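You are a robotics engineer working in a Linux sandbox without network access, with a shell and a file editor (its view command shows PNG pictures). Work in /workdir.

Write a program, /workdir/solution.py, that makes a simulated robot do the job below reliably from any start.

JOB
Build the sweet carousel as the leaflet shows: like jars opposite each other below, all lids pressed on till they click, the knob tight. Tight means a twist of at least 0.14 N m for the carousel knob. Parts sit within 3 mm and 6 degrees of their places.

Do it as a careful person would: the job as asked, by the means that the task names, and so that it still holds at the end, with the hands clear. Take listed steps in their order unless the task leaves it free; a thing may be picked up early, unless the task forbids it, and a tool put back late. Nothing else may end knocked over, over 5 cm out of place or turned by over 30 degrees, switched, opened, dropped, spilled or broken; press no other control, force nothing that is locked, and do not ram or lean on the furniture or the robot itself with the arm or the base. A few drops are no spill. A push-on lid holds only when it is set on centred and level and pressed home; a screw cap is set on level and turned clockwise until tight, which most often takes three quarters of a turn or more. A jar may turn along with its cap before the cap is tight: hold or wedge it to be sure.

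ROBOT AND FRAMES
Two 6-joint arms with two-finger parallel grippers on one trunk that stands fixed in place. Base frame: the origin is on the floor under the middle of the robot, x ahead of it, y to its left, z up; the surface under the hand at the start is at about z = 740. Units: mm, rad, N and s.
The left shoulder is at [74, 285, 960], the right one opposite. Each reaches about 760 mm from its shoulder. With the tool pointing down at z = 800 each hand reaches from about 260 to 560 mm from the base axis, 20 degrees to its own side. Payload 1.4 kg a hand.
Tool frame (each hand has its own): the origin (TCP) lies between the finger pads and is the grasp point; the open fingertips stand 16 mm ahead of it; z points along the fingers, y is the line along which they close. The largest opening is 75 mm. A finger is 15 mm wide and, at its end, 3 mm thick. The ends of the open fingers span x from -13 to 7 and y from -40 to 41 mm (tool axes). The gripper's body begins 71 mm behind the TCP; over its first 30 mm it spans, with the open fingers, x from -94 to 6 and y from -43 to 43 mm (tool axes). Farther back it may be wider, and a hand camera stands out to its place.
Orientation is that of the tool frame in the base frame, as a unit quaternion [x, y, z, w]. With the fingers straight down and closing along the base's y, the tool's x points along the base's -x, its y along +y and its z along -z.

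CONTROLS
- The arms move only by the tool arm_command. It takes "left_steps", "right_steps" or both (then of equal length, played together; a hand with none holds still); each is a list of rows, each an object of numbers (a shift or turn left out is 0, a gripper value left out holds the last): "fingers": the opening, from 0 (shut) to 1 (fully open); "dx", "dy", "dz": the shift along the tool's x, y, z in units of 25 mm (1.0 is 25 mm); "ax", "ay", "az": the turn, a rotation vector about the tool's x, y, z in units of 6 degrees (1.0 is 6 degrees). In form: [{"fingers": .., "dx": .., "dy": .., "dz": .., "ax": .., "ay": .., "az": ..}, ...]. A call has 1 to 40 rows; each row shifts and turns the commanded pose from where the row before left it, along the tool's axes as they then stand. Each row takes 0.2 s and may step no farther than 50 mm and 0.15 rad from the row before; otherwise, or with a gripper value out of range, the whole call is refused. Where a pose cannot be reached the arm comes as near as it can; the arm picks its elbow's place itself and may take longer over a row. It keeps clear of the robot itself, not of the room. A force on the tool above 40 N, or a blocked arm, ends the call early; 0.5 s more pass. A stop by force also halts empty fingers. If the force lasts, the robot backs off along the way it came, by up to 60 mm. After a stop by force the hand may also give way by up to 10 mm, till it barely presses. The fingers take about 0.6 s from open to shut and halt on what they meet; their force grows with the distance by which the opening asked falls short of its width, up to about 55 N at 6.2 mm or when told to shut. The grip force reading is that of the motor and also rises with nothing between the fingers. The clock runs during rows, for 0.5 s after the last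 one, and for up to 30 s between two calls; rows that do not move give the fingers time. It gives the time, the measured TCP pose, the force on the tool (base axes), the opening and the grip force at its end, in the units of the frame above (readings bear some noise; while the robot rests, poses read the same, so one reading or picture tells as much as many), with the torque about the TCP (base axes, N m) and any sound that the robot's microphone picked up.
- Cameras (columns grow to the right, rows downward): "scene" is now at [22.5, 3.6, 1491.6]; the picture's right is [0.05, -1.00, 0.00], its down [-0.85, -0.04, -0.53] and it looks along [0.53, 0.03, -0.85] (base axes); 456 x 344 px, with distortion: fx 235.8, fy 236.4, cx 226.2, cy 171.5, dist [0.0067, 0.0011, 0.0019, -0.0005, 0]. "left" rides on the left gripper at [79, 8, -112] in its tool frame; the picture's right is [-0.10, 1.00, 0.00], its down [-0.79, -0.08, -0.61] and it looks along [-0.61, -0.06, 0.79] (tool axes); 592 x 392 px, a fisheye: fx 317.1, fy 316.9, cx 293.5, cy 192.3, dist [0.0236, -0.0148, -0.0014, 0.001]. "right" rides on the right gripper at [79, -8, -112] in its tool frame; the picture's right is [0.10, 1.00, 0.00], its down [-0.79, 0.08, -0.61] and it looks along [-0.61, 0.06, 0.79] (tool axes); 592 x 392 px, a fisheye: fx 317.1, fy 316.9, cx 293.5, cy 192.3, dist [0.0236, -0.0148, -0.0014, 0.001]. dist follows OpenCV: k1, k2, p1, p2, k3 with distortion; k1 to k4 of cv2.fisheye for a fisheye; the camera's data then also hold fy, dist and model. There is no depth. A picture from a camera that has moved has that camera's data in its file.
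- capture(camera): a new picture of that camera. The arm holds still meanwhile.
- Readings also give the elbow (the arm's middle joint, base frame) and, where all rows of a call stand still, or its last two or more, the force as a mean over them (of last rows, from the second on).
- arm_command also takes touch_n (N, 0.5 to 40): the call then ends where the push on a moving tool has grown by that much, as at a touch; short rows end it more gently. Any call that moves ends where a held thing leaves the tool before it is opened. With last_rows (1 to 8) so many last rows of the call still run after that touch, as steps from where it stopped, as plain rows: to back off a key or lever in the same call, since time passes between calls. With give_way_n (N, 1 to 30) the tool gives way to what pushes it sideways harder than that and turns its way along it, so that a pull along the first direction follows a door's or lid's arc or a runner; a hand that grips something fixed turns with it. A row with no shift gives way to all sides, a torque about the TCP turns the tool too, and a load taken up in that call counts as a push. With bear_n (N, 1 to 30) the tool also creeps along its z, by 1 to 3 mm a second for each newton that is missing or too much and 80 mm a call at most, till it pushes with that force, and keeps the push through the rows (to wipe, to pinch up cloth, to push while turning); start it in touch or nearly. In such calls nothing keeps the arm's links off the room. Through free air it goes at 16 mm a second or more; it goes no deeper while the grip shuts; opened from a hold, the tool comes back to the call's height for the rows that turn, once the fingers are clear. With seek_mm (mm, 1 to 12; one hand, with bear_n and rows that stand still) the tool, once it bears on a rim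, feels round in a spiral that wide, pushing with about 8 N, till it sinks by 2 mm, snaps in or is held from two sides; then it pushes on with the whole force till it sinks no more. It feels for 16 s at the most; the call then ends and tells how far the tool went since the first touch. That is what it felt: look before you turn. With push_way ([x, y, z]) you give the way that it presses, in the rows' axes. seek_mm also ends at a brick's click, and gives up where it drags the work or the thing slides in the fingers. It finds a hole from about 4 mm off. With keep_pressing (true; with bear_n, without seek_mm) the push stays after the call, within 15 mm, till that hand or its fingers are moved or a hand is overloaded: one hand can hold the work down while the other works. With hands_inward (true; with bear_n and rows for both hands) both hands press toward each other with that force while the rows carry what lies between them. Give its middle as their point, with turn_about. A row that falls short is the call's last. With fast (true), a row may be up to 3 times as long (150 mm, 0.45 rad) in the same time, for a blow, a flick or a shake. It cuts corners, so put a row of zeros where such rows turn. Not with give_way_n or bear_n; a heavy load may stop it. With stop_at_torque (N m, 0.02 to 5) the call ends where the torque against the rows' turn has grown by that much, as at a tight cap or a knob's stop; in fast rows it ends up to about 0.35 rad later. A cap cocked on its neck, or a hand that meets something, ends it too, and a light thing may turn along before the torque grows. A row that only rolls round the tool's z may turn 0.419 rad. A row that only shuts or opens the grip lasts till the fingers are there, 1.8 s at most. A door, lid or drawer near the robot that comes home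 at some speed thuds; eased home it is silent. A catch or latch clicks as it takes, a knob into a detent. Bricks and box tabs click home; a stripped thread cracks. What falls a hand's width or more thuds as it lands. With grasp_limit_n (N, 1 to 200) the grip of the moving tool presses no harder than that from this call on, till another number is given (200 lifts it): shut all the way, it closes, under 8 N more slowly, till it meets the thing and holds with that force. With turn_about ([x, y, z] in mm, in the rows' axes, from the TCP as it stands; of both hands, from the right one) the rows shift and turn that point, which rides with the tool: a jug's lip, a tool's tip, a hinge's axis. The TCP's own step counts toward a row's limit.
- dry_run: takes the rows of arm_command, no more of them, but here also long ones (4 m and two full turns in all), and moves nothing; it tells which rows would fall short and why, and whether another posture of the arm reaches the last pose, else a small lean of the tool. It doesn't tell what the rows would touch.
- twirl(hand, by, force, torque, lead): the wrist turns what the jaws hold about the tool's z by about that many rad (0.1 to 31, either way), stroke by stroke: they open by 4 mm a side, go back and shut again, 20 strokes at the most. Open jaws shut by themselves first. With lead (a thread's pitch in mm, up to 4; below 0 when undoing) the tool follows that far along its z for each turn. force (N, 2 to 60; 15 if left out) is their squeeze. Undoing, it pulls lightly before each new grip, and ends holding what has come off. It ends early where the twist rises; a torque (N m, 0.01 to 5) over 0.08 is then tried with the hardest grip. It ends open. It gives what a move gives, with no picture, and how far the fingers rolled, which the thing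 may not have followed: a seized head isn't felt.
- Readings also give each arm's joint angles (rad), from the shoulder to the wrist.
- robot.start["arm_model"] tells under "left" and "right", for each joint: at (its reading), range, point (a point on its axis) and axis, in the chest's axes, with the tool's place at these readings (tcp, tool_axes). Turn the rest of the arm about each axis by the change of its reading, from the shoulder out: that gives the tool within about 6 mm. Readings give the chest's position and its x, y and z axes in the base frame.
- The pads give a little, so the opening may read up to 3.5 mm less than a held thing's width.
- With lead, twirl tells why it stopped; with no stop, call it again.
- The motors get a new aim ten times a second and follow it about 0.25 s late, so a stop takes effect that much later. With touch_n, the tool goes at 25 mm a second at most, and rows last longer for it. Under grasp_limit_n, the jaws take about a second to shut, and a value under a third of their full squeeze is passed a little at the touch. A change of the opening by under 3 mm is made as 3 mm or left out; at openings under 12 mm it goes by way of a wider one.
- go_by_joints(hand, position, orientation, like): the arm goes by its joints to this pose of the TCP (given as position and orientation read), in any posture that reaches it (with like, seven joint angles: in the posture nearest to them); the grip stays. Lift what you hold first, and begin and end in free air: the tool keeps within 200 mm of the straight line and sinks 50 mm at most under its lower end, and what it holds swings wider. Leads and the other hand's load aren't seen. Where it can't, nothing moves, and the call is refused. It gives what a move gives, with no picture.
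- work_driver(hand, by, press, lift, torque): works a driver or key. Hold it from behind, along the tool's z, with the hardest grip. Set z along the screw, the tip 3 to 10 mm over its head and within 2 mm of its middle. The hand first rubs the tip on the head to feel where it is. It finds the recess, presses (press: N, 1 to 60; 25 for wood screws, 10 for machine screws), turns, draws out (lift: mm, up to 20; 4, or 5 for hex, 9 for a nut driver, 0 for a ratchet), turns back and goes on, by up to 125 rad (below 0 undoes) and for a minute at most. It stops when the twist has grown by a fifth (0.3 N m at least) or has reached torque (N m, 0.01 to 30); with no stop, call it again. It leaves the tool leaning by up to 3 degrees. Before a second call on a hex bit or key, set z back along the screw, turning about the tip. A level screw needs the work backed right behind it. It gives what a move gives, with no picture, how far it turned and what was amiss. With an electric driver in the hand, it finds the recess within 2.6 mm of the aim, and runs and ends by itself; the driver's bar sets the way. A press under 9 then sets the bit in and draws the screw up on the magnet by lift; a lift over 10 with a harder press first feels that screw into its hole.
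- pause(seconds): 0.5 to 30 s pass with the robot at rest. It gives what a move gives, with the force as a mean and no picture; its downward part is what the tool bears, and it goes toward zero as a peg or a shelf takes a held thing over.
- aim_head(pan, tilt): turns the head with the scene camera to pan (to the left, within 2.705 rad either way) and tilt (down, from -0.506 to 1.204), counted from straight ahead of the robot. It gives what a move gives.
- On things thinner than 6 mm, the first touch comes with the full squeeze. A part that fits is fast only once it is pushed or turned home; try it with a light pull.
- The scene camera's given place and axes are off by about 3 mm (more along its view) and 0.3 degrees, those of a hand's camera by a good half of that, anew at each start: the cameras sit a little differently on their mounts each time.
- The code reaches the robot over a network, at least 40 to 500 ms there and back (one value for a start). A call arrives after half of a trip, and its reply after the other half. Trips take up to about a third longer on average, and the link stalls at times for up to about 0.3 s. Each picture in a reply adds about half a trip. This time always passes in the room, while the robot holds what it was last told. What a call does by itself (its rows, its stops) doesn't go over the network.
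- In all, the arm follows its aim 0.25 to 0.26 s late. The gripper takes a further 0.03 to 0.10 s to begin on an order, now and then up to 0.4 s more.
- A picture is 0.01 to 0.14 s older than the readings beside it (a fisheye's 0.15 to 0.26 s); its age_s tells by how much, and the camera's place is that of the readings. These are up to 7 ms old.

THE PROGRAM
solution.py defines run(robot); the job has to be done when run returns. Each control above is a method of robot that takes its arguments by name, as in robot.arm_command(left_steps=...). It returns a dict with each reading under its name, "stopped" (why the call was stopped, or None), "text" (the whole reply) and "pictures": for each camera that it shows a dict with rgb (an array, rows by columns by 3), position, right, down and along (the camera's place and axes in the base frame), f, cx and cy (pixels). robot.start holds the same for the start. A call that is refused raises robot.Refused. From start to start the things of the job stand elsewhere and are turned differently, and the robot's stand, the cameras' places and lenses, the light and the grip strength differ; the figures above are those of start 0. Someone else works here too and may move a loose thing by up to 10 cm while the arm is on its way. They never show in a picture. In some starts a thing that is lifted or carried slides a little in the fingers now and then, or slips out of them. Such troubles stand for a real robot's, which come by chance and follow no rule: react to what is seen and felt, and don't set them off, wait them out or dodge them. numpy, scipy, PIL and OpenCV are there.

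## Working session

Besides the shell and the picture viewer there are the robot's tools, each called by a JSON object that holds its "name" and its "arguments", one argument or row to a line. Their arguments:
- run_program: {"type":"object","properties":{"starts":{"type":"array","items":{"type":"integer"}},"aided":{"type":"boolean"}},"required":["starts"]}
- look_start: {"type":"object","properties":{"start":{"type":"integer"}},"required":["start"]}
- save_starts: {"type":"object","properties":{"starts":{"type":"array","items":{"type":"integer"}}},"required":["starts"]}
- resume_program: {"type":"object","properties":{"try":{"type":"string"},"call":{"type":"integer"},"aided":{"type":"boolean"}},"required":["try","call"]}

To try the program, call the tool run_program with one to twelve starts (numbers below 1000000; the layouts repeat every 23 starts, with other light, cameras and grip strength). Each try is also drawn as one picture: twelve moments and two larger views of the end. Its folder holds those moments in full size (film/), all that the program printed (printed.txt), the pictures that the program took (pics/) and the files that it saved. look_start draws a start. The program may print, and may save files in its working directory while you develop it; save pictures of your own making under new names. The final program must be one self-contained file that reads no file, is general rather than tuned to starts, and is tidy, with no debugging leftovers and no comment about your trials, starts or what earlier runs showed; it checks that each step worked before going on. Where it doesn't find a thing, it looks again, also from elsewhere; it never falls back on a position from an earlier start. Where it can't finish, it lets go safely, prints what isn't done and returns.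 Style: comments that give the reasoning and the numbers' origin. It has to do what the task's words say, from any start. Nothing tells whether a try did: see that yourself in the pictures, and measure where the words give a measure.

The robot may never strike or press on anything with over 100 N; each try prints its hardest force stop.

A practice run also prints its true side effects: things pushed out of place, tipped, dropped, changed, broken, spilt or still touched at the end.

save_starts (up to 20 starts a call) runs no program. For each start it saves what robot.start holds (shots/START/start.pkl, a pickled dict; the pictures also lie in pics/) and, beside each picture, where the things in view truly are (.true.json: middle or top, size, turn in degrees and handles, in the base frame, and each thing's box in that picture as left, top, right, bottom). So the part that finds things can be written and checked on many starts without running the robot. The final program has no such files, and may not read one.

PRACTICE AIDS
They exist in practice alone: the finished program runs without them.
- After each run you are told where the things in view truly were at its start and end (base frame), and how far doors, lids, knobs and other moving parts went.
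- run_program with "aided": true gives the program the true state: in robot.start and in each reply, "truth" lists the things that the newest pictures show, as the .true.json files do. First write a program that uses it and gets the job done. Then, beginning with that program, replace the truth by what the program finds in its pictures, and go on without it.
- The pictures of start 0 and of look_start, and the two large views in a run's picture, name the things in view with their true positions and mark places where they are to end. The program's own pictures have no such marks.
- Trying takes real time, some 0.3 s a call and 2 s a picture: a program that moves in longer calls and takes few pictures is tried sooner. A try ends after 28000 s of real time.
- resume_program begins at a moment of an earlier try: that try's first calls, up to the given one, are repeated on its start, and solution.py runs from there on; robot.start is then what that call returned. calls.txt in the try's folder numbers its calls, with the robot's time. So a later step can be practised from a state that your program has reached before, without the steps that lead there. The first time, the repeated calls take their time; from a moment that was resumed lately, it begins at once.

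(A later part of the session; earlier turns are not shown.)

```bash
cd /workdir; cat src/e_world.py src/f_plan.py
```

```text
# ---------------------------------------------------------------- the table, its parts and the cameras

# Parts that can't be mistaken come first, so that they rule out look-alikes: a lid for a washer, a label for the knob.
SEARCH_ORDER = ("large tier", "small tier", "foot", "blue lid", "white lid", "grape jar", "lemon jar", "mint jar",
                "washer", "knob", "sleeve")


class World:
    def __init__(self, robot):
        self.robot, self.belief = robot, Belief()
        self.arms = {hand: Arm(robot, self.belief, hand) for hand in SIDE}
        self.head = Node(self.belief, None, camera_frame(robot.start["pictures"]["scene"]), np.zeros(6))
        self.scene = Node(self.belief, self.head, np.eye(4), play(3, 5, .3, .3))
        self.parts = []
        self.area = np.zeros((1, 3))        # the sides of the parts' first hull, under which there surely is table
        self.ghosts = []                    # finds (kind, camera, place) that another view did not bear out
        self.backdrop = np.zeros((0, 6))    # blobs for what stands on the table behind the parts
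        eye = self.head.pose()
        # The head starts out turned to the work.
        self.middle = eye[:3, 3] + eye[:3, 2] * (TABLE - eye[2, 3]) / eye[2, 2]

    def named(self, name):
        return [part for part in self.parts if part.name == name]

    def add(self, name):
        self.parts.append(Part(self.belief, name))
        return self.parts[-1]

    def shoot(self, camera):
        picture = self.robot.capture(camera=camera)["pictures"][camera]
        if camera == "scene":
            self.head.local = camera_frame(picture)
            return Shot(picture, self.scene)
        arm = self.arms[camera]
        # The picture's data give the tool's axes to more digits than the readings do.
        arm.set_joints(inverse(camera, frame(arm.read_pose[:3, 3], (camera_frame(picture) @ invert(arm.mount))[:3, :3])))
        shot = Shot(picture, arm.camera)
        finger = np.array([(7, 0, 16), (7, 3, 16), (-9, 0, 16), (7, 23, -55), (7, 23, -70), (7, 0, -70), (-68, 0, -62)])
        shapes = [(1, (finger + [0, arm.opening / 2, 0]) * [1, side, 1]) for side in (1, -1)]
        shapes += [(2, [(7, y, z) for y in (-55, 0, 55) for z in (-60, -130)] + [(-68, y, -60) for y in (-40, 40)])]
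        for mark, corners in shapes:
            hull = cv2.convexHull(shot.pixels(apply(invert(arm.camera.local), corners)).astype(np.int32))
            cv2.fillConvexPoly(shot.blocked, hull, mark)
        shot.blocked = cv2.dilate(shot.blocked, np.ones((11, 11), np.uint8))
        return shot

    def loose(self, part):
        """Whether it stands on the table with nothing on it."""
        return part.parent is None and not any(other.parent is part for other in self.parts)

    def seen(self, part):
        return part.sighting is not None and part.sighting.share > 0

    def missed(self, part):
        """Whether the newest picture should have shown the part, but did not."""
        return part.sighting is not None and part.sighting.share == 0

    def lose(self, part):
        """The part isn't where it was believed to be; it will be looked for on the table."""
        part.reset(None, frame([*part.place()[:2], TABLE]), play(10))
        self.ghosts += [part.origin] if part.origin else []
        part.lost, part.fitted, part.seat, part.origin = True, False, None, None

    def outside(self, places):
        """About how far these places lie outside the area in which the parts were first found."""
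        return (places[:, :2] @ self.area[:, :2].T + self.area[:, 2]).max(1)

    def outlines(self, shot, parts):
        """The unhidden outline of each of these parts."""
        eye = shot.camera.pose()[:3, 3]
        poses = {part: part.pose() for part in self.parts if not part.lost}
        balls = np.vstack([np.vstack(arm.balls(arm.pose(), arm.opening)) + [0, 0, 0, 4]
                           for arm in self.arms.values() if arm.camera is not shot.camera])
        lines = {}
        for part in parts:
            T = poses[part]
            line = outline(part.name, apply(invert(T), eye))
            if part.parent:
                # Off the table, a white part may show against the still whiter leaflet.
                line.mix[(line.mix > 0).all(1)] = 0
            # Others are grown by a millimetre, as an edge right beside theirs is spoilt; the part itself is shrunk.
            near = [(other, pose, -1.5 if other is part else 1) for other, pose in poses.items()
                    if np.linalg.norm(np.cross(pose[:3, 3] - eye, unit(T[:3, 3] - eye))) < 330]
            clear = ~hidden(eye, apply(T, line.points), near, balls)
            lines[part] = Outline(*(column[clear] for column in line))
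        return lines

    def look(self, camera):
        """Takes a picture and lets every part that shows in it correct the belief."""
        shot = self.shoot(camera)
        tipping = shot.camera.motion()[3:5]
        if np.trace(tipping @ self.belief.cov @ tipping.T) > DEG ** 2:
            # While the camera's own pose is vague, one wrong edge would mislead. A first pass trusts each part little.
            shot.accuracy = 12 * MODEL_ACCURACY
            self.match_all(shot)
            shot.accuracy = MODEL_ACCURACY
        self.match_all(shot)
        for part in self.parts:
            if self.loose(part) and not part.lost:
                # A miss counts where at least 30 px of outline should have shown.
                doubted = self.missed(part) and part.sighting.length > 30 and shot.overlooks(part.place())
                part.credit = min(3, part.credit + self.seen(part) - doubted)
                part.origin = part.origin if part.credit < 2 else None
                if doubted and part.credit <= 0:
                    self.lose(part)
        self.search(shot)
        return shot

    def match_all(self, shot):
        for part in self.parts:
            part.sighting = None
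        ahead = [part for part in self.parts if not part.lost and apply(invert(shot.camera.pose()), part.place())[2] > -60]
        # What a tier carries can't be looked for till it is known how the tier is turned.
        for tier in [part for part in ahead if part.spin_unknown()]:
            self.match_anew(shot, tier)
        lines = self.outlines(shot, [part for part in ahead if part.sighting is None
                                     and not any(host.spin_unknown() for host in part.chain())])

        def clearness(part):
            uv, _, length, _ = shot.trace(part.pose(), lines[part])
            return (length * shot.shows(uv) * lines[part].mix.any(1)).sum() / (1 + len(part.kind.pockets))

        # The clearest go first: each match narrows the search for the next.
        for part in sorted((part for part in lines if len(lines[part].points) >= 10), key=clearness, reverse=True):
            self.match(shot, part, lines[part])

    def doubts(self, part):
        """Ever wider covariances for how a part may have moved unnoticed."""
        if isinstance(part.parent, Arm):
            # A held part can shift and swivel between the pads, but only within their plane.
            modes = adjoint(invert(part.local) @ frame([0, 0, 8]))[:, [0, 2, 4]] * [2.5, 2.5, 4 * DEG]
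            return [size * modes @ modes.T for size in (0, 1, 9)]
        return [np.diag(play(across) ** 2) for across in ((0, 7) if self.loose(part) else (0,))]

    def match(self, shot, part, line):
        mapping = part.motion_against(shot.camera)
        doubts = self.doubts(part)
        for i, doubt in enumerate(doubts):
            seen = fit_outline(shot, part.pose(), line, mapping @ self.belief.cov @ mapping.T + doubt,
                               held=part.parent is shot.camera.parent)
            if seen is None:
                return
            # A part that has moved must match better to be believed. The surprise is a chi-square of few degrees.
            if seen.share > (.62 if i else .45) and seen.surprise < (25 if i + 1 == len(doubts) else 14):
                self.belief.cov[part.states, part.states] += doubt
                self.belief.learn(mapping, seen.information, seen.pull)
                part.sighting = seen
                return
            part.sighting = seen._replace(share=0)

    def match_anew(self, shot, part):
        """Matches a part of which it isn't known how it is turned: a tier first by its rim alone."""
        line = self.outlines(shot, [part])[part]
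        if part.kind.pockets:
            self.match(shot, part, Outline(*(column[line.edge < 3] for column in line)))
            if self.missed(part) or not self.find_spin(shot, part):
                return
            line = self.outlines(shot, [part])[part]
        self.match(shot, part, line)

    def find_spin(self, shot, tier):
        """Fits a tier's pockets and what stands in them at turns 12 degrees apart, to half a pocket's spacing either
        way. True if one turn suits clearly better than the others."""
        mapping = tier.motion_against(shot.camera)
        family = [part for part in self.parts if tier in part.chain()]
        half, tries = np.pi / len(tier.kind.pockets), []
        for angle in np.linspace(-half, half, int(half / (6 * DEG)) + 1):
            cov = mapping @ self.belief.cov @ mapping.T
            cov[5], cov[:, 5] = 0, 0
            cov[5, 5] = (2.5 * DEG) ** 2
            with tier.turned(angle):
                pieces = []
                for part, line in self.outlines(shot, family).items():
                    T = invert(tier.pose()) @ part.pose()
                    line = line._replace(points=apply(T, line.points), along=line.along @ T[:3, :3].T,
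                                         outward=line.outward @ T[:3, :3].T)
                    pieces.append([column[(line.edge > 2) | (part is not tier)] for column in line])
                seen = fit_outline(shot, tier.pose(), Outline(*map(np.concatenate, zip(*pieces))), cov)
            # Short outlines match by chance, so 30 px are counted against each.
            tries.append((seen.share * seen.length / (seen.length + 30), angle + seen.step[5]) if seen else (0, angle))
        share, angle = max(tries)
        clear = share > np.median([share for share, _ in tries]) + .15
        if clear:
            tier.spin_by(angle, 2)
        return clear

    def jostle(self, part, spun=4):
        """After a touch, this part and those that bear it may sit anywhere within their play."""
        *seated, base = part.chain()
        for part in seated:
            part.settle(play(0, spun=spun * bool(part.kind.pockets)))
        self.belief.loosen(base, play(.5))

    def centred(self, part, seat):
        """A held part has gone into its seat, so it stands within a millimetre of the seat's middle."""
        self.belief.loosen(part, play(2))
        self.belief.learn(part.motion_against(seat.host)[:2], np.eye(2), apply(invert(part.pose()), seat.place())[:2])

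    def table_colour(self, shot, middle):
        """The median colour of the table top around a place; the parts cover too little of it to matter."""
        uv = shot.project(grid(middle, 180, 12))
        uv = uv[shot.shows(uv)]
        return np.median(shot.sample(shot.image, uv), 0) if len(uv) > 30 else None

    def search(self, shot):
        """Looks in this picture for parts that were never found, or that are not where they were."""
        for name in SEARCH_ORDER:
            strays = [part for part in self.named(name) if self.loose(part) and (part.lost or self.missed(part))]
            unknown = KINDS[name].count - len(self.named(name))
            if not strays and not unknown:
                continue
            # Someone else moves a thing by 100 mm at the most; a lost one may be anywhere among the others.
            anywhere = unknown or any(part.lost for part in strays)
            middle = self.middle if anywhere else np.r_[np.mean([part.place()[:2] for part in strays], 0), TABLE]
            places = grid(middle, 750 if anywhere else 125 + max(apart(part.place(), middle) for part in strays), 3)
            reach = np.min([apart(places, shoulder(hand)) for hand in SIDE], 0)
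            likely = (reach < 750) & (reach > 120) & shot.overlooks(places) & (self.outside(places) < (999 if unknown else 110))
            colour = self.table_colour(shot, middle)
            if colour is None or not likely.any():
                continue
            for place in self.discover(shot, name, places[likely], colour, strays):
                if any(name == other and camera is shot.camera and apart(place, at) < 15 for other, camera, at in self.ghosts):
                    continue
                nearest = min(strays, key=lambda part: apart(part.place(), place), default=None)
                if nearest and (apart(nearest.place(), place) < 125 or not unknown and nearest.lost):
                    strays.remove(nearest)
                elif unknown:
                    nearest, unknown = self.add(name), unknown - 1
                else:
                    continue
                nearest.reset(None, frame(place), play(6, spun=40 * bool(KINDS[name].pockets)))
                nearest.lost, nearest.credit, nearest.origin = False, 1, (name, shot.camera, place)
                self.match_anew(shot, nearest)

    def discover(self, shot, name, places, colour, strays):
        """Places at which the picture shows a part of this kind that no known part accounts for, best first."""
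        kind, eye = KINDS[name], shot.camera.pose()[:3, 3]
        known = [(part, part.pose(), 1) for part in self.parts if not part.lost and part not in strays]
        found = []
        for score, place in candidates(shot, name, places, colour):
            patch = place + kind.patch[0] * ray(bearing(eye - place)) + kind.patch[1] * UP
            if hidden(eye, eye + 2 * (patch - eye)[None], known, np.zeros((0, 4)))[0] or any(
                    T[2, 3] < TABLE + 20 and apart(T[:3, 3], place) < part.kind.solids[0][0] + kind.solids[0][0] - 6
                    for part, T, _ in known):
                continue
            # A thing that stands on the table has table around it, unlike a drawing on the leaflet.
            uv = shot.project(place + (kind.solids[0][0] + 16) * ray(np.arange(24) * 15 * DEG))
            around = tinted(shot.sample(shot.image, uv) / colour, (0, 360, 0, .5, 1.6)).mean()
            line = outline(name, eye - place)
            line = Outline(*(column[line.edge < 3] for column in line))
            clear = ~hidden(eye, line.points + place, known, np.zeros((0, 4)))
            seen = fit_outline(shot, frame(place), Outline(*(column[clear] for column in line)), np.diag(play(3, .5) ** 2))
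            if seen and seen.share > .6 and around > .4 and score > .3:
                found.append((score + seen.share + around / 2, place + seen.step[:3] * [1, 1, 0]))
        return [place for _, place in sorted(found, key=lambda entry: -entry[0])]


def grid(middle, radius, step):
    """Places on the table within a circle."""
    steps = np.arange(-radius, radius, step)
    places = np.stack(np.meshgrid(steps + middle[0], steps + middle[1], [TABLE]), -1).reshape(-1, 3)
    return places[apart(places, middle) < radius]


# ---------------------------------------------------------------- planning

CLUTTER_TOP = TABLE + 75        # the tallest loose part, the sleeve
TABLE_BLOB = blob((0, 0, 0), 1e4, TABLE)
# The robot's plate as a row of discs with two small ones for its corners, the arms' bases and the head's mast.
ROBOT_BLOBS = np.array([blob((PLATE[0] - 108, y, 0), 110, PLATE[2]) for y in np.linspace(108 - PLATE[1], PLATE[1] - 108, 11)]
                       + [blob((PLATE[0] - 18, side * (PLATE[1] - 18), 0), 24, PLATE[2]) for side in (1, -1)]
                       + [blob(shoulder(hand), 62, 30) for hand in SIDE] + [blob((-20, 0, 1200), 50, 400)])
# The room that each tier takes up with its jars: radius, bottom and top above the table.
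LADEN_TIERS = {"large tier": (98, 43, 122), "small tier": (82, 148, 215)}


def part_blobs(part, T):
    return [blob(apply(T, [0, 0, (bottom + top) / 2]), radius, (top - bottom) / 2 + radius * np.sin(tilt(T)))
            for radius, bottom, top in part.kind.solids]


def as_blobs(balls):
    return np.c_[balls[:, :3], np.zeros((len(balls), 2)), balls[:, 3]]


def fingertip_pose(point, heading, lean):
    R = attitude(heading, lean)
    return frame(point - R @ FINGERTIP, R)


def grasp_pose(place, kind, heading, lean):
    """The tool pose that holds a part standing at this place."""
    # At a strong lean the camera hangs low; the grip then moves up to keep its middle 25 mm above the table.
    camera = 133 * np.cos(lean) - 76 * np.sin(lean)
    height = np.clip(TABLE + 25 - camera - place[2], *kind.grip[1:])
    # Tipped backward, the other corner of the 15 mm wide fingertips is the lowest.
    height += 15 * np.sin(max(-lean, 0))
    # The pad lies ahead of the fingertips' corner by half a fingertip when the tool points down, and evenly about
    # it at 45 degrees.
    return fingertip_pose(place + height * UP - 7.5 * (1 - lean / (45 * DEG)) * ray(heading), heading, lean)


def usual_hold(kind, lean):
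    """A part's pose in the tool after it was taken from the table with this lean."""
    return invert(grasp_pose(TABLE * UP, kind, 0.0, lean)) @ frame(TABLE * UP)


def tool_for(hold, place, heading):
    """The tool pose, at this heading, that stands a part with this pose in the tool upright at a place."""
    R = level(frame(R=attitude(heading, 0)) @ hold)[:3, :3] @ hold[:3, :3].T
    R = turn(2, heading - heading_of(R)) @ R
    return frame(place - R @ hold[:3, 3], R)


def heading_of(T):
    return bearing(T[:3, 1]) - np.pi / 2


def open_width(kind, spare=11):
    return min(FULL_OPENING, 2 * (kind.grip[0] + spare))


def hover_height(kind):
    """How far above its hold the hand waits: fingertips over the part's top, and far enough for an even descent."""
    return max(25, kind.solids[-1][2] - kind.grip[1] + 8)


class Planner:
    """Answers where an arm has room, for the things as they are believed to stand when it is made, or as they will
    stand by the time that the leaflet calls for the kind named until."""

    def __init__(self, world, arm, until="washer"):
        self.arm = arm
        other = next(a for a in world.arms.values() if a is not arm)
        built = list(KINDS)[1:list(KINDS).index(until)]
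        # A lid that has clicked is one piece with its jar.
        entries = [(part.parent if part.clicked else part, b) for part in world.parts
                   if part.chain()[-1].parent is not arm and not (part.name in built and world.loose(part))
                   for b in part_blobs(part, part.pose())]
        entries += [(None, blob(foot.place() + (bottom + top) / 2 * UP, radius, (top - bottom) / 2))
                    for name, (radius, bottom, top) in LADEN_TIERS.items() if name in built for foot in world.named("foot")]
        entries += [("table", TABLE_BLOB)] + [(None, b) for b in (*ROBOT_BLOBS, *world.backdrop)]
        self.owners, self.blobs = [owner for owner, _ in entries], np.array([b for _, b in entries])
        self.other_arm = as_blobs(np.vstack(other.balls(other.pose(), other.opening)))[::2]

    def but(self, spared):
        return self.blobs[[not any(owner is s for s in spared) for owner in self.owners]]

    def blobs_at(self, T, opening):
        """The fingers, and the rest of the hand and forearm. The upper arm starts on the robot, so it is left out."""
        fingers, rest = self.arm.balls(T, opening)
        return as_blobs(fingers), as_blobs(np.delete(rest, np.s_[-8:-4], 0))

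    def room(self, T, opening, gone=(), touched=(), cargo=None):
        """The least gap of the arm with its tool at T. Parts that are gone do not count; those that are touched
        count for the arm but not for its fingers. cargo is a held part with its pose in the tool."""
        fingers, rest = self.blobs_at(T, opening)
        least = min(gaps(fingers, self.but((*gone, *touched))).min(), gaps(rest, self.but(gone)).min())
        if gaps(rest, ROBOT_BLOBS).min() < 70:
            # The robot refuses poses in which, by its own readings, any more than the camera comes within 20 mm of it.
            fingers, rest = self.blobs_at(forward(self.arm.hand, self.arm.joints_for(T))[0], opening)
            least = min(least, gaps(np.vstack([fingers, rest[3:]]), ROBOT_BLOBS).min() - 20)
        if cargo:
            least = min(least, gaps(np.array(part_blobs(cargo[0], T @ cargo[1])), self.but(gone)).min())
        return least

    def strain(self, poses, opening, **spared):
        """A cost for standing at all of these poses: it grows as gaps and joint ranges run out; inf if they do."""
        joints = min(self.arm.room_in_joints(T) for T in poses)
        if joints < .05:
            return np.inf
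        room = min(self.room(T, opening, **spared) for T in poses)
        # Reaching far across the robot's front takes the arm close by the other one.
        across = max(0, SIDE[self.arm.hand] * bearing(poses[0][:3, 3] - shoulder(self.arm.hand)) - 50 * DEG)
        return np.inf if room < 2 else .05 / joints + (8 / min(room, 25)) ** 2 + (across / (12 * DEG)) ** 2

    def best_heading(self, place, poses_at, opening, **spared):
        """The least strain and its heading. The arm likes to work in its own plane."""
        own = bearing(place - shoulder(self.arm.hand))
        best = np.inf, own
        for off in np.outer([0, 7, 14, 22, 31, 41, 52, 65, 80, 100], [DEG, -DEG]).ravel()[1:]:
            if .6 * off ** 2 < best[0]:
                best = min(best, (.6 * off ** 2 + self.strain(poses_at(own + off), opening, **spared), own + off))
        return best

    def pick(self, part, lean, place=None):
        """The least strain of taking a part (from another place, if given) with this lean, and the heading for it."""
        gone, place = ((), part.place()) if place is None else ((part,), place)

        def poses(heading):
            T = grasp_pose(place, part.kind, heading, lean)
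            return [T, shifted(T, hover_height(part.kind) * UP)]
        return self.best_heading(place, poses, open_width(part.kind), touched=(part, "table"), gone=gone)

    def setting(self, part, hold, seat):
        """The least strain of setting a part into a seat, the heading for it, and the height from which the part
        must slide down by itself: on the spindle, the gripper's body stops the hand early."""
        place, top, options = seat.place(), max(seat.catches, default=0), []
        # A slide of up to 80 mm makes no sound, and it starts 20 mm or more below the last catch.
        for slide in range(0, int(np.clip(min(seat.catches, default=0) - 20, 0, 80)) + 1, 10):
            strain, heading = self.best_heading(
                place, lambda heading: [tool_for(hold, place + height * UP, heading) for height in (top + 22, slide)],
                open_width(part.kind, 7), gone=(part,), touched=(seat.host or "table",))
            options.append((strain + slide / 30, heading, slide))
            if strain < .5:
                break
        return cheapest(options)

    def route(self, goal, opening):
        """Tool poses that lead to the goal with the most room, up to 30 mm, by the shortest of a few detours."""
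        arm, start = self.arm, self.arm.pose()
        cargo = arm.held and (arm.held, arm.held.local)
        hub = shoulder(arm.hand)

        def room(T):
            if arm.room_in_joints(T) < 0:
                return -99
            others = gaps(as_blobs(np.vstack(arm.balls(T, opening)))[::3], self.other_arm).min() - 20
            return min(self.room(T, opening, cargo=cargo), others)

        def via(T, radius, height):
            out = min(radius, apart(T[:3, 3], hub)) * ray(bearing(T[:3, 3] - hub))
            return frame([*(hub + out)[:2], max(height, T[2, 3])], T[:3, :3])

        def astray(T):
            return shifted(T, dice.normal(100 * UP - 50 * ray(heading_of(T)), 60))

        def length(stops):
            return sum(np.linalg.norm(a[:3, 3] - b[:3, 3]) for a, b in zip(stops, stops[1:]))

        ways, dice = [[start, goal]], np.random.default_rng(0)
        for radius, height in itertools.product((900, 420, 340, 270), (0, 900, 960, 1010, 1060)):
            a, b = via(start, radius, height), via(goal, radius, height)
            ways += [[start, a, goal], [start, b, goal], [start, a, b, goal]]
        ways.sort(key=length)
        # Where the carousel blocks all plain detours, random ones find a way round it.
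        plain = len(ways)
        for _ in range(150):
            a, b = astray(start), astray(goal)
            ways += [[start, via(b, 340, 1010), b, goal], [start, a, via(a, 340, 1010), goal], [start, a, b, goal]]
        # Near either end the path need only be as free as that end is, and gain room as it leaves it.
        ends = [(T[:3, 3], room(T)) for T in (start, goal)]
        best = -22, None
        for i, stops in enumerate(ways):
            legs = [(a, b) for a, b in zip(stops, stops[1:]) if not np.allclose(a, b)] or [(start, goal)]
            poses = [T for a, b in legs for T in eased(lambda u: swung(arm.hand, a, b, u), a, b, 32)]
            spare = np.inf
            for T in poses[::-4] + poses:
                wanted = min(30, *(gap - 2 + .15 * np.linalg.norm(T[:3, 3] - end) for end, gap in ends))
                spare = min(spare, room(T) - wanted)
                if spare <= best[0]:
                    break
            else:
                best = spare, poses
            if best[0] >= (0 if i < plain else -5):
                break
        if best[1] is None:
            raise Trouble(f"the {arm.hand} arm has no free way")
        return best[1]
```

```bash
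cd /workdir; cat src/g_hands.py
```

```text
# ---------------------------------------------------------------- looking about, taking and setting down

class Hands:
    """The basic skills. One arm works at a time while the other waits at its own side."""

    def __init__(self, robot):
        self.robot, self.world = robot, World(robot)
        self.arms = list(self.world.arms.values())

    def planner(self, arm, *until):
        return Planner(self.world, arm, *until)

    # -- moving about

    def rest_pose(self, arm):
        """Folded and swung outward, where the arm hides nothing from the head."""
        side, ahead = -SIDE[arm.hand], bearing(self.world.middle)
        angle = side * (1.15 + max(side * ahead, 0))
        return frame(shoulder(arm.hand) + 240 * ray(angle) + 45 * UP, attitude(angle, 0))

    def park(self, arm):
        if np.linalg.norm(arm.pose()[:3, 3] - self.rest_pose(arm)[:3, 3]) > 40:
            arm.follow(self.planner(arm).route(self.rest_pose(arm), arm.opening))

    def travel(self, arm, goal, opening=None):
        for other in self.arms:
            if other is not arm:
                self.park(other)
        arm.follow(self.planner(arm).route(goal, max(arm.opening, opening or 0)), opening)

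    def unfold(self):
        """Before anything is known, each hand draws back above the spindle's height, and only then swings aside."""
        for arm in self.arms:
            start, rest = arm.pose(), self.rest_pose(arm)
            angle = bearing(start[:3, 3] - shoulder(arm.hand))
            back = frame(shoulder(arm.hand) + 240 * ray(angle) + 45 * UP, start[:3, :3])
            arm.follow([T for a, b in ((start, back), (back, rest))
                        for T in eased(lambda u: swung(arm.hand, a, b, u), a, b, 35)])

    def withdraw(self, arm, *touched):
        """Draws the open fingers back and up, clear of what they were at."""
        start, planner = arm.pose(), self.planner(arm)
        ways = [up * UP - back * ray(heading_of(start)) for back, up in ((45, 45), (20, 50), (60, 20), (0, 50))]
        strains = [planner.strain([shifted(start, u * way) for u in (.5, 1)], arm.opening, touched=touched) for way in ways]
        arm.move(shifted(start, ways[np.argmin(strains + .3 * np.arange(len(ways)))]), step=20)

    # -- finding

    def peek(self, arm, place, distance=300, slope=45 * DEG, aside=0.0):
        """Looks at a place with a hand's camera, from about this far and this steeply, if the arm can."""
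        planner, own = self.planner(arm), bearing(place - shoulder(arm.hand))
        options = []
        for off, more, further in itertools.product(np.arange(-60, 61, 20) * DEG, np.array([0, -12, 12, -24]) * DEG, (0, 50, 100)):
            # The middle of the free view lies 22 degrees ahead of the tool's z.
            R = attitude(own + aside + off, max(68 * DEG - slope - more, 0))
            eye = place - (distance + further) * (np.cos(slope + more) * ray(own + aside + off) - np.sin(slope + more) * UP)
            options.append((abs(off) + 2 * abs(more) + further / 150, frame(eye - R @ arm.mount[:3, 3], R)))
        for _, T in sorted(options, key=lambda option: option[0]):
            if T[2, 3] > CLUTTER_TOP + 40 and arm.room_in_joints(T) > .1 and planner.room(T, FULL_OPENING) > 35:
                self.travel(arm, T, FULL_OPENING)
                self.world.look(arm.hand)
                return

    def nearest_arms(self, place):
        return sorted(self.arms, key=lambda arm: apart(place, shoulder(arm.hand)))

    def views(self):
        """Looks at the table from one side after another, pausing after each."""
        world = self.world
        yield world.look("scene")
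        for aside in (0, .7):
            for part in world.parts:
                if world.loose(part) and (part.lost or part.credit < 2):
                    yield self.peek(self.nearest_arms(part.place())[0], part.place(), 260, 55 * DEG, aside)
        for arm in self.arms:
            self.park(arm)
        yield world.look("scene")
        for arm in self.arms:
            own = bearing(world.middle - shoulder(arm.hand))
            for off, radius in ((0, 600), (.6, 550), (1.2, 400), (0, 330), (-.6, 500)):
                yield self.peek(arm, np.r_[(shoulder(arm.hand) + radius * ray(own - SIDE[arm.hand] * off))[:2], TABLE], 330, 55 * DEG)
            self.park(arm)
        pan, down = self.robot.start["head pan, tilt"]
        for aside in (.6, -.6):
            self.robot.aim_head(pan=pan + aside, tilt=down)
            world.look("scene")
            yield self.robot.aim_head(pan=pan, tilt=down)

    def absent(self, names, credit=1):
        """Those of these kinds of which a part is missing, or was seen less often than this."""
        return [name for name in names if KINDS[name].count > sum(
            not part.lost and (part.credit >= credit or not self.world.loose(part)) for part in self.world.named(name))]

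    def find(self, names, credit=1):
        """Looks about till all parts of these kinds are known."""
        views = self.views()
        while self.absent(names, credit):
            if next(views, self) is self:
                raise Trouble("can't find the " + ", ".join(self.absent(names, credit)))

    def survey(self):
        """Finds the parts. Seeing them through its own camera from two sides also calibrates each arm."""
        world = self.world
        self.unfold()
        world.look("scene")
        for arm in self.arms:
            places = sorted((part.place() for part in world.parts), key=lambda place: apart(place, shoulder(arm.hand)))
            self.peek(arm, np.mean(places[:8] or [world.middle], 0), 330, 60 * DEG, .3)
            self.peek(arm, world.middle + 40 * UP, 330, 38 * DEG)
        try:
            self.find(KINDS, credit=2)
        except Trouble as trouble:
            print(f"Starting although it {trouble}.")
        world.area = ConvexHull([*grid(world.middle, 60, 30)[:, :2], *(part.place()[:2] for part in world.parts if not part.lost)]).equations

    # -- taking

    def reach(self, arm, part, lean, heading):
        """Brings the open fingers round a part. False if it turns out to stand elsewhere, so that a new plan is needed."""
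        world, kind, planner, planned = self.world, part.kind, self.planner(arm), part.place()
        opening = open_width(kind)

        def above(height):
            return shifted(grasp_pose(part.place(), kind, heading, lean), height * UP)

        # The first look is from above all the clutter, since things may have been moved meanwhile.
        rise = max(CLUTTER_TOP + 15 - TABLE - kind.grip[1], hover_height(kind) + 20)
        views = [shifted(above(rise), -back * ray(heading)) for back in np.array([1, .6, .3, 0]) * (15 + rise * np.tan(lean))]
        views = [T for T in views if not part.seat and arm.room_in_joints(T) > .05 and planner.room(T, opening) > 15]
        for view in views[:1] + [None]:
            self.travel(arm, above(hover_height(kind)) if view is None else view, opening)
            world.look(arm.hand)
            if not world.seen(part) and part.seat:
                self.confirm(arm, part)
                self.travel(arm, above(hover_height(kind)), opening)
            elif not world.seen(part) and (view is None or world.missed(part)):
                world.lose(part)
            if part.lost or apart(part.place(), planned) > 12 or self.planner(arm).room(above(0), opening, touched=(part, "table")) < 1:
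                return False
        arm.move(above(0), free=False)
        miss = np.linalg.norm(arm.pose()[:3, 3] - above(0)[:3, 3])
        if miss > 5:
            self.back_off(arm, part, f"the hand stopped {miss:.0f} mm short of the {part.name}")
        return True

    def back_off(self, arm, part, why):
        arm.grip(open_width(part.kind))
        self.withdraw(arm, part)
        self.world.belief.loosen(part, play(2, 2, 2) if part.seat else play(8))
        raise Trouble(why)

    def pinch(self, arm, part, force):
        arm.grip(0, grasp_limit_n=force)
        # The pads give by up to 3.5 mm.
        if not -5 < arm.opening - 2 * part.kind.grip[0] < 2.5:
            self.back_off(arm, part, f"the fingers closed to {arm.opening:.0f} mm on the {part.name}")

    def take(self, arm, part, lean):
        """Picks a part up, unless it turns out to stand elsewhere."""
        heading = self.planner(arm).pick(part, lean)[1]
        if not self.reach(arm, part, lean, heading):
            return False
        # A tier is heavy for its narrow hub; 35 N hold everything else with a wide margin.
        self.pinch(arm, part, 200 if part.kind.pockets else 35)
        # The fingers bring the part to their middle and square it to their faces.
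        T, tool = part.pose(), arm.pose()
        across = tool[:3, 1] @ T[:3, :3]
        skew = np.cross(across, UP)
        held = T @ nudge(np.r_[0, 0, 0, skew * across[2]])
        held[:3, 3] -= tool[:3, 1] * (tool[:3, 1] @ (apply(held, [0, 0, part.kind.grip[1] + 4]) - tool[:3, 3]))
        kept = np.eye(6)
        kept[:3, :3] -= np.outer(across, across)
        kept[3:, 3:] -= np.outer(skew, skew)
        part.hang(arm, held, kept, play(.3, .3, .5))
        arm.held = part
        # From the table it leaves up and back; from a seat it must come straight up.
        away = hover_height(part.kind) * UP + (0 if part.seat else 15 * (UP - ray(heading)))
        arm.move(shifted(tool, away), step=15, free=not part.seat)
        return True

    def still_holds(self, arm):
        arm.grip(0)
        return arm.opening > 10

    # -- setting down

    def spread(self, part, host):
        """How well a part's place is known across its host's axis: the standard deviation in the worse direction."""
        mapping = part.motion_against(host)[:2]
        return np.sqrt(np.linalg.eigvalsh(mapping @ self.world.belief.cov @ mapping.T).max())

    def inspect(self, arm, seat, spread):
        """Looks at the held part over its seat. The hand's camera judges distance poorly, so the head helps out."""
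        world, part = self.world, arm.held
        hosts = seat.host.chain() if seat.host else []
        stack = [other for other in world.parts if hosts and hosts[-1] in other.chain()]
        part_seen, stack_seen = False, not hosts
        for camera in (arm.hand, "scene"):
            world.look(camera)
            part_seen, stack_seen = part_seen or world.seen(part), stack_seen or any(map(world.seen, stack))
            if seat.tier() and world.missed(seat.host):
                world.jostle(seat.host, spun=15)
            elif part_seen and stack_seen and (not hosts or self.spread(part, seat.host) < spread):
                return
        if not stack_seen:
            world.belief.loosen(hosts[-1], play(35))
            raise Trouble("the carousel isn't where it was")
        if not part_seen:
            raise Trouble(f"the {part.name} doesn't show in the hand")

    def lower(self, arm, seat):
        """Brings the held part over a seat and lowers it in as far as the hand can go."""
        part, top = arm.held, max(seat.catches, default=0)

        def plan():
            strain, heading, slide = self.planner(arm).setting(part, part.local, seat)
            if strain == np.inf:
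                raise Trouble(f"the {part.name} can't be set down as it is held")
            return heading, slide

        def at(height, aside=0):
            return tool_for(part.local, seat.place() + height * UP + aside, heading)

        heading, slide = plan()
        self.travel(arm, at(top + 30))
        self.inspect(arm, seat, 3)
        heading, slide = plan()
        arm.move(at(top + 7))
        if seat.catches:
            self.inspect(arm, seat, .6)
            # The joints' friction swallows small corrections, so each is made with a fresh run-up.
            for _ in range(3):
                if apart(part.place(), seat.place()) > .8:
                    arm.move(at(top + 28))
                    arm.move(at(top + 7))
        try:
            for catch in seat.catches:
                # The soft arm presses with about 2 N if the part catches. Circling then lets it find the way in,
                # mostly nearer and farther, which the hand's camera judges worst.
                arm.move(at(catch - 9), free=False)
                for farther in (-2, -5.5, 2, 5.5, None):
                    if (part.place() - seat.place())[2] < catch - min(5, .62 * catch):
                        break
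                    if farther is None:
                        raise Trouble(f"the {part.name} catches on its way down")
                    arm.follow([at(catch - 2, farther * ray(heading) + 3 * np.sin(np.pi * u) ** .5 * ray(4 * np.pi * u))
                                for u in np.arange(1, 13) / 12.01], free=False, push=1.5)
                self.world.centred(part, seat)
            if min(seat.catches, default=9) > slide + 8:
                arm.move(at(slide - 3), free=False)
        except Trouble:
            if self.still_holds(arm):
                arm.move(at(top + 30), free=False)
            raise

    def let_go(self, arm, seat):
        """Opens the fingers and draws them away. Till a picture shows it, the part is only roughly in its seat."""
        part = arm.held
        if seat.host:
            self.world.jostle(seat.host)
        part.seat, arm.held = seat, None
        part.settle(play(1.2, 2.2, 2.5, 10 * bool(part.kind.pockets)) * (seat.play > 0))
        arm.grip(open_width(part.kind, 7))
        self.withdraw(arm, part, seat.host or "table")
        if not seat.host:
            part.seat, part.credit = None, 1

    def confirm(self, arm, part):
        """Looks whether a part on the carousel sits in its seat, from other sides too before it says no."""
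        world, seat, ever_seen = self.world, part.seat, False
        middle = seat.place() + part.kind.solids[-1][2] / 2 * UP
        for view in ("here", .5, "scene", -.5):
            if view in ("here", "scene"):
                world.look(arm.hand if view == "here" else view)
            else:
                self.peek(arm, middle, 220, 35 * DEG, view)
            ever_seen |= world.seen(part)
            # The job allows 3 mm and 6 degrees; a loaded tier leans by up to 4 degrees on the spindle.
            off = part.local[:3, 3] - seat.spot
            part.fitted = (world.seen(part) and np.hypot(*off[:2]) < 2.4 and abs(off[2]) < 2.2
                           and tilt(part.local) < (5.5 if part.kind.pockets else 4) * DEG)
            if part.fitted:
                part.settle(play(0, spun=10 if part.spin_unknown() else 2))
                return
            if not world.seen(part):
                world.jostle(part, spun=15)
                world.belief.loosen(part, play(3, 4, 5))
        if not ever_seen:
            self.world.lose(part)
        raise Trouble(f"the {part.name} doesn't sit in its place")

    def free_spot(self, arm, part, hold, taker=None, lean=None):
        """A seat on the table where the arm can set a part down, and the taker, if any, can get it with this lean
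        when its turn comes."""
        arms = [arm, taker or arm]
        now, later = self.planner(arm), self.planner(arms[1], part.name)
        places = grid(self.world.middle, 700, 25)
        places = places[self.world.outside(places) <= 0]
        columns = np.array([blob(place, part.kind.solids[0][0], 100) for place in places])
        room = np.min([gaps(columns, planner.but((part, "table"))).min(1) for planner in (now, later)], 0)
        # An arm is most at ease about 450 mm from its shoulder.
        unease = np.max([abs(apart(places, shoulder(a.hand)) - 450) for a in arms], 0) - 4 * np.minimum(room, 45)
        reachable = (i for i in np.argsort(unease) if room[i] > 12 and arm.room_in_joints(
            tool_for(hold, places[i] + 30 * UP, bearing(places[i] - shoulder(arm.hand)))) > .1)
        options = [(np.inf, None)]
        for i in itertools.islice(reachable, 0, 60, 2):
            seat = Seat(None, places[i], (), play(1, spun=2))
            strain = now.setting(part, hold, seat)[0] + 10 / room[i]
            options.append((strain + (later.pick(part, lean, places[i])[0] if taker else 0), seat))
        strain, seat = cheapest(options)
        if strain == np.inf:
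            raise Trouble(f"there is no free spot for the {part.name}")
        return seat

    def empty_hands(self):
        """After a mishap: stands what is still held on the table, and notes what has slipped away."""
        for arm in self.arms:
            part = arm.held
            if part and self.still_holds(arm):
                seat = self.free_spot(arm, part, part.local)
                self.lower(arm, seat)
                self.let_go(arm, seat)
            elif part:
                self.world.lose(part)
                arm.held = None
```

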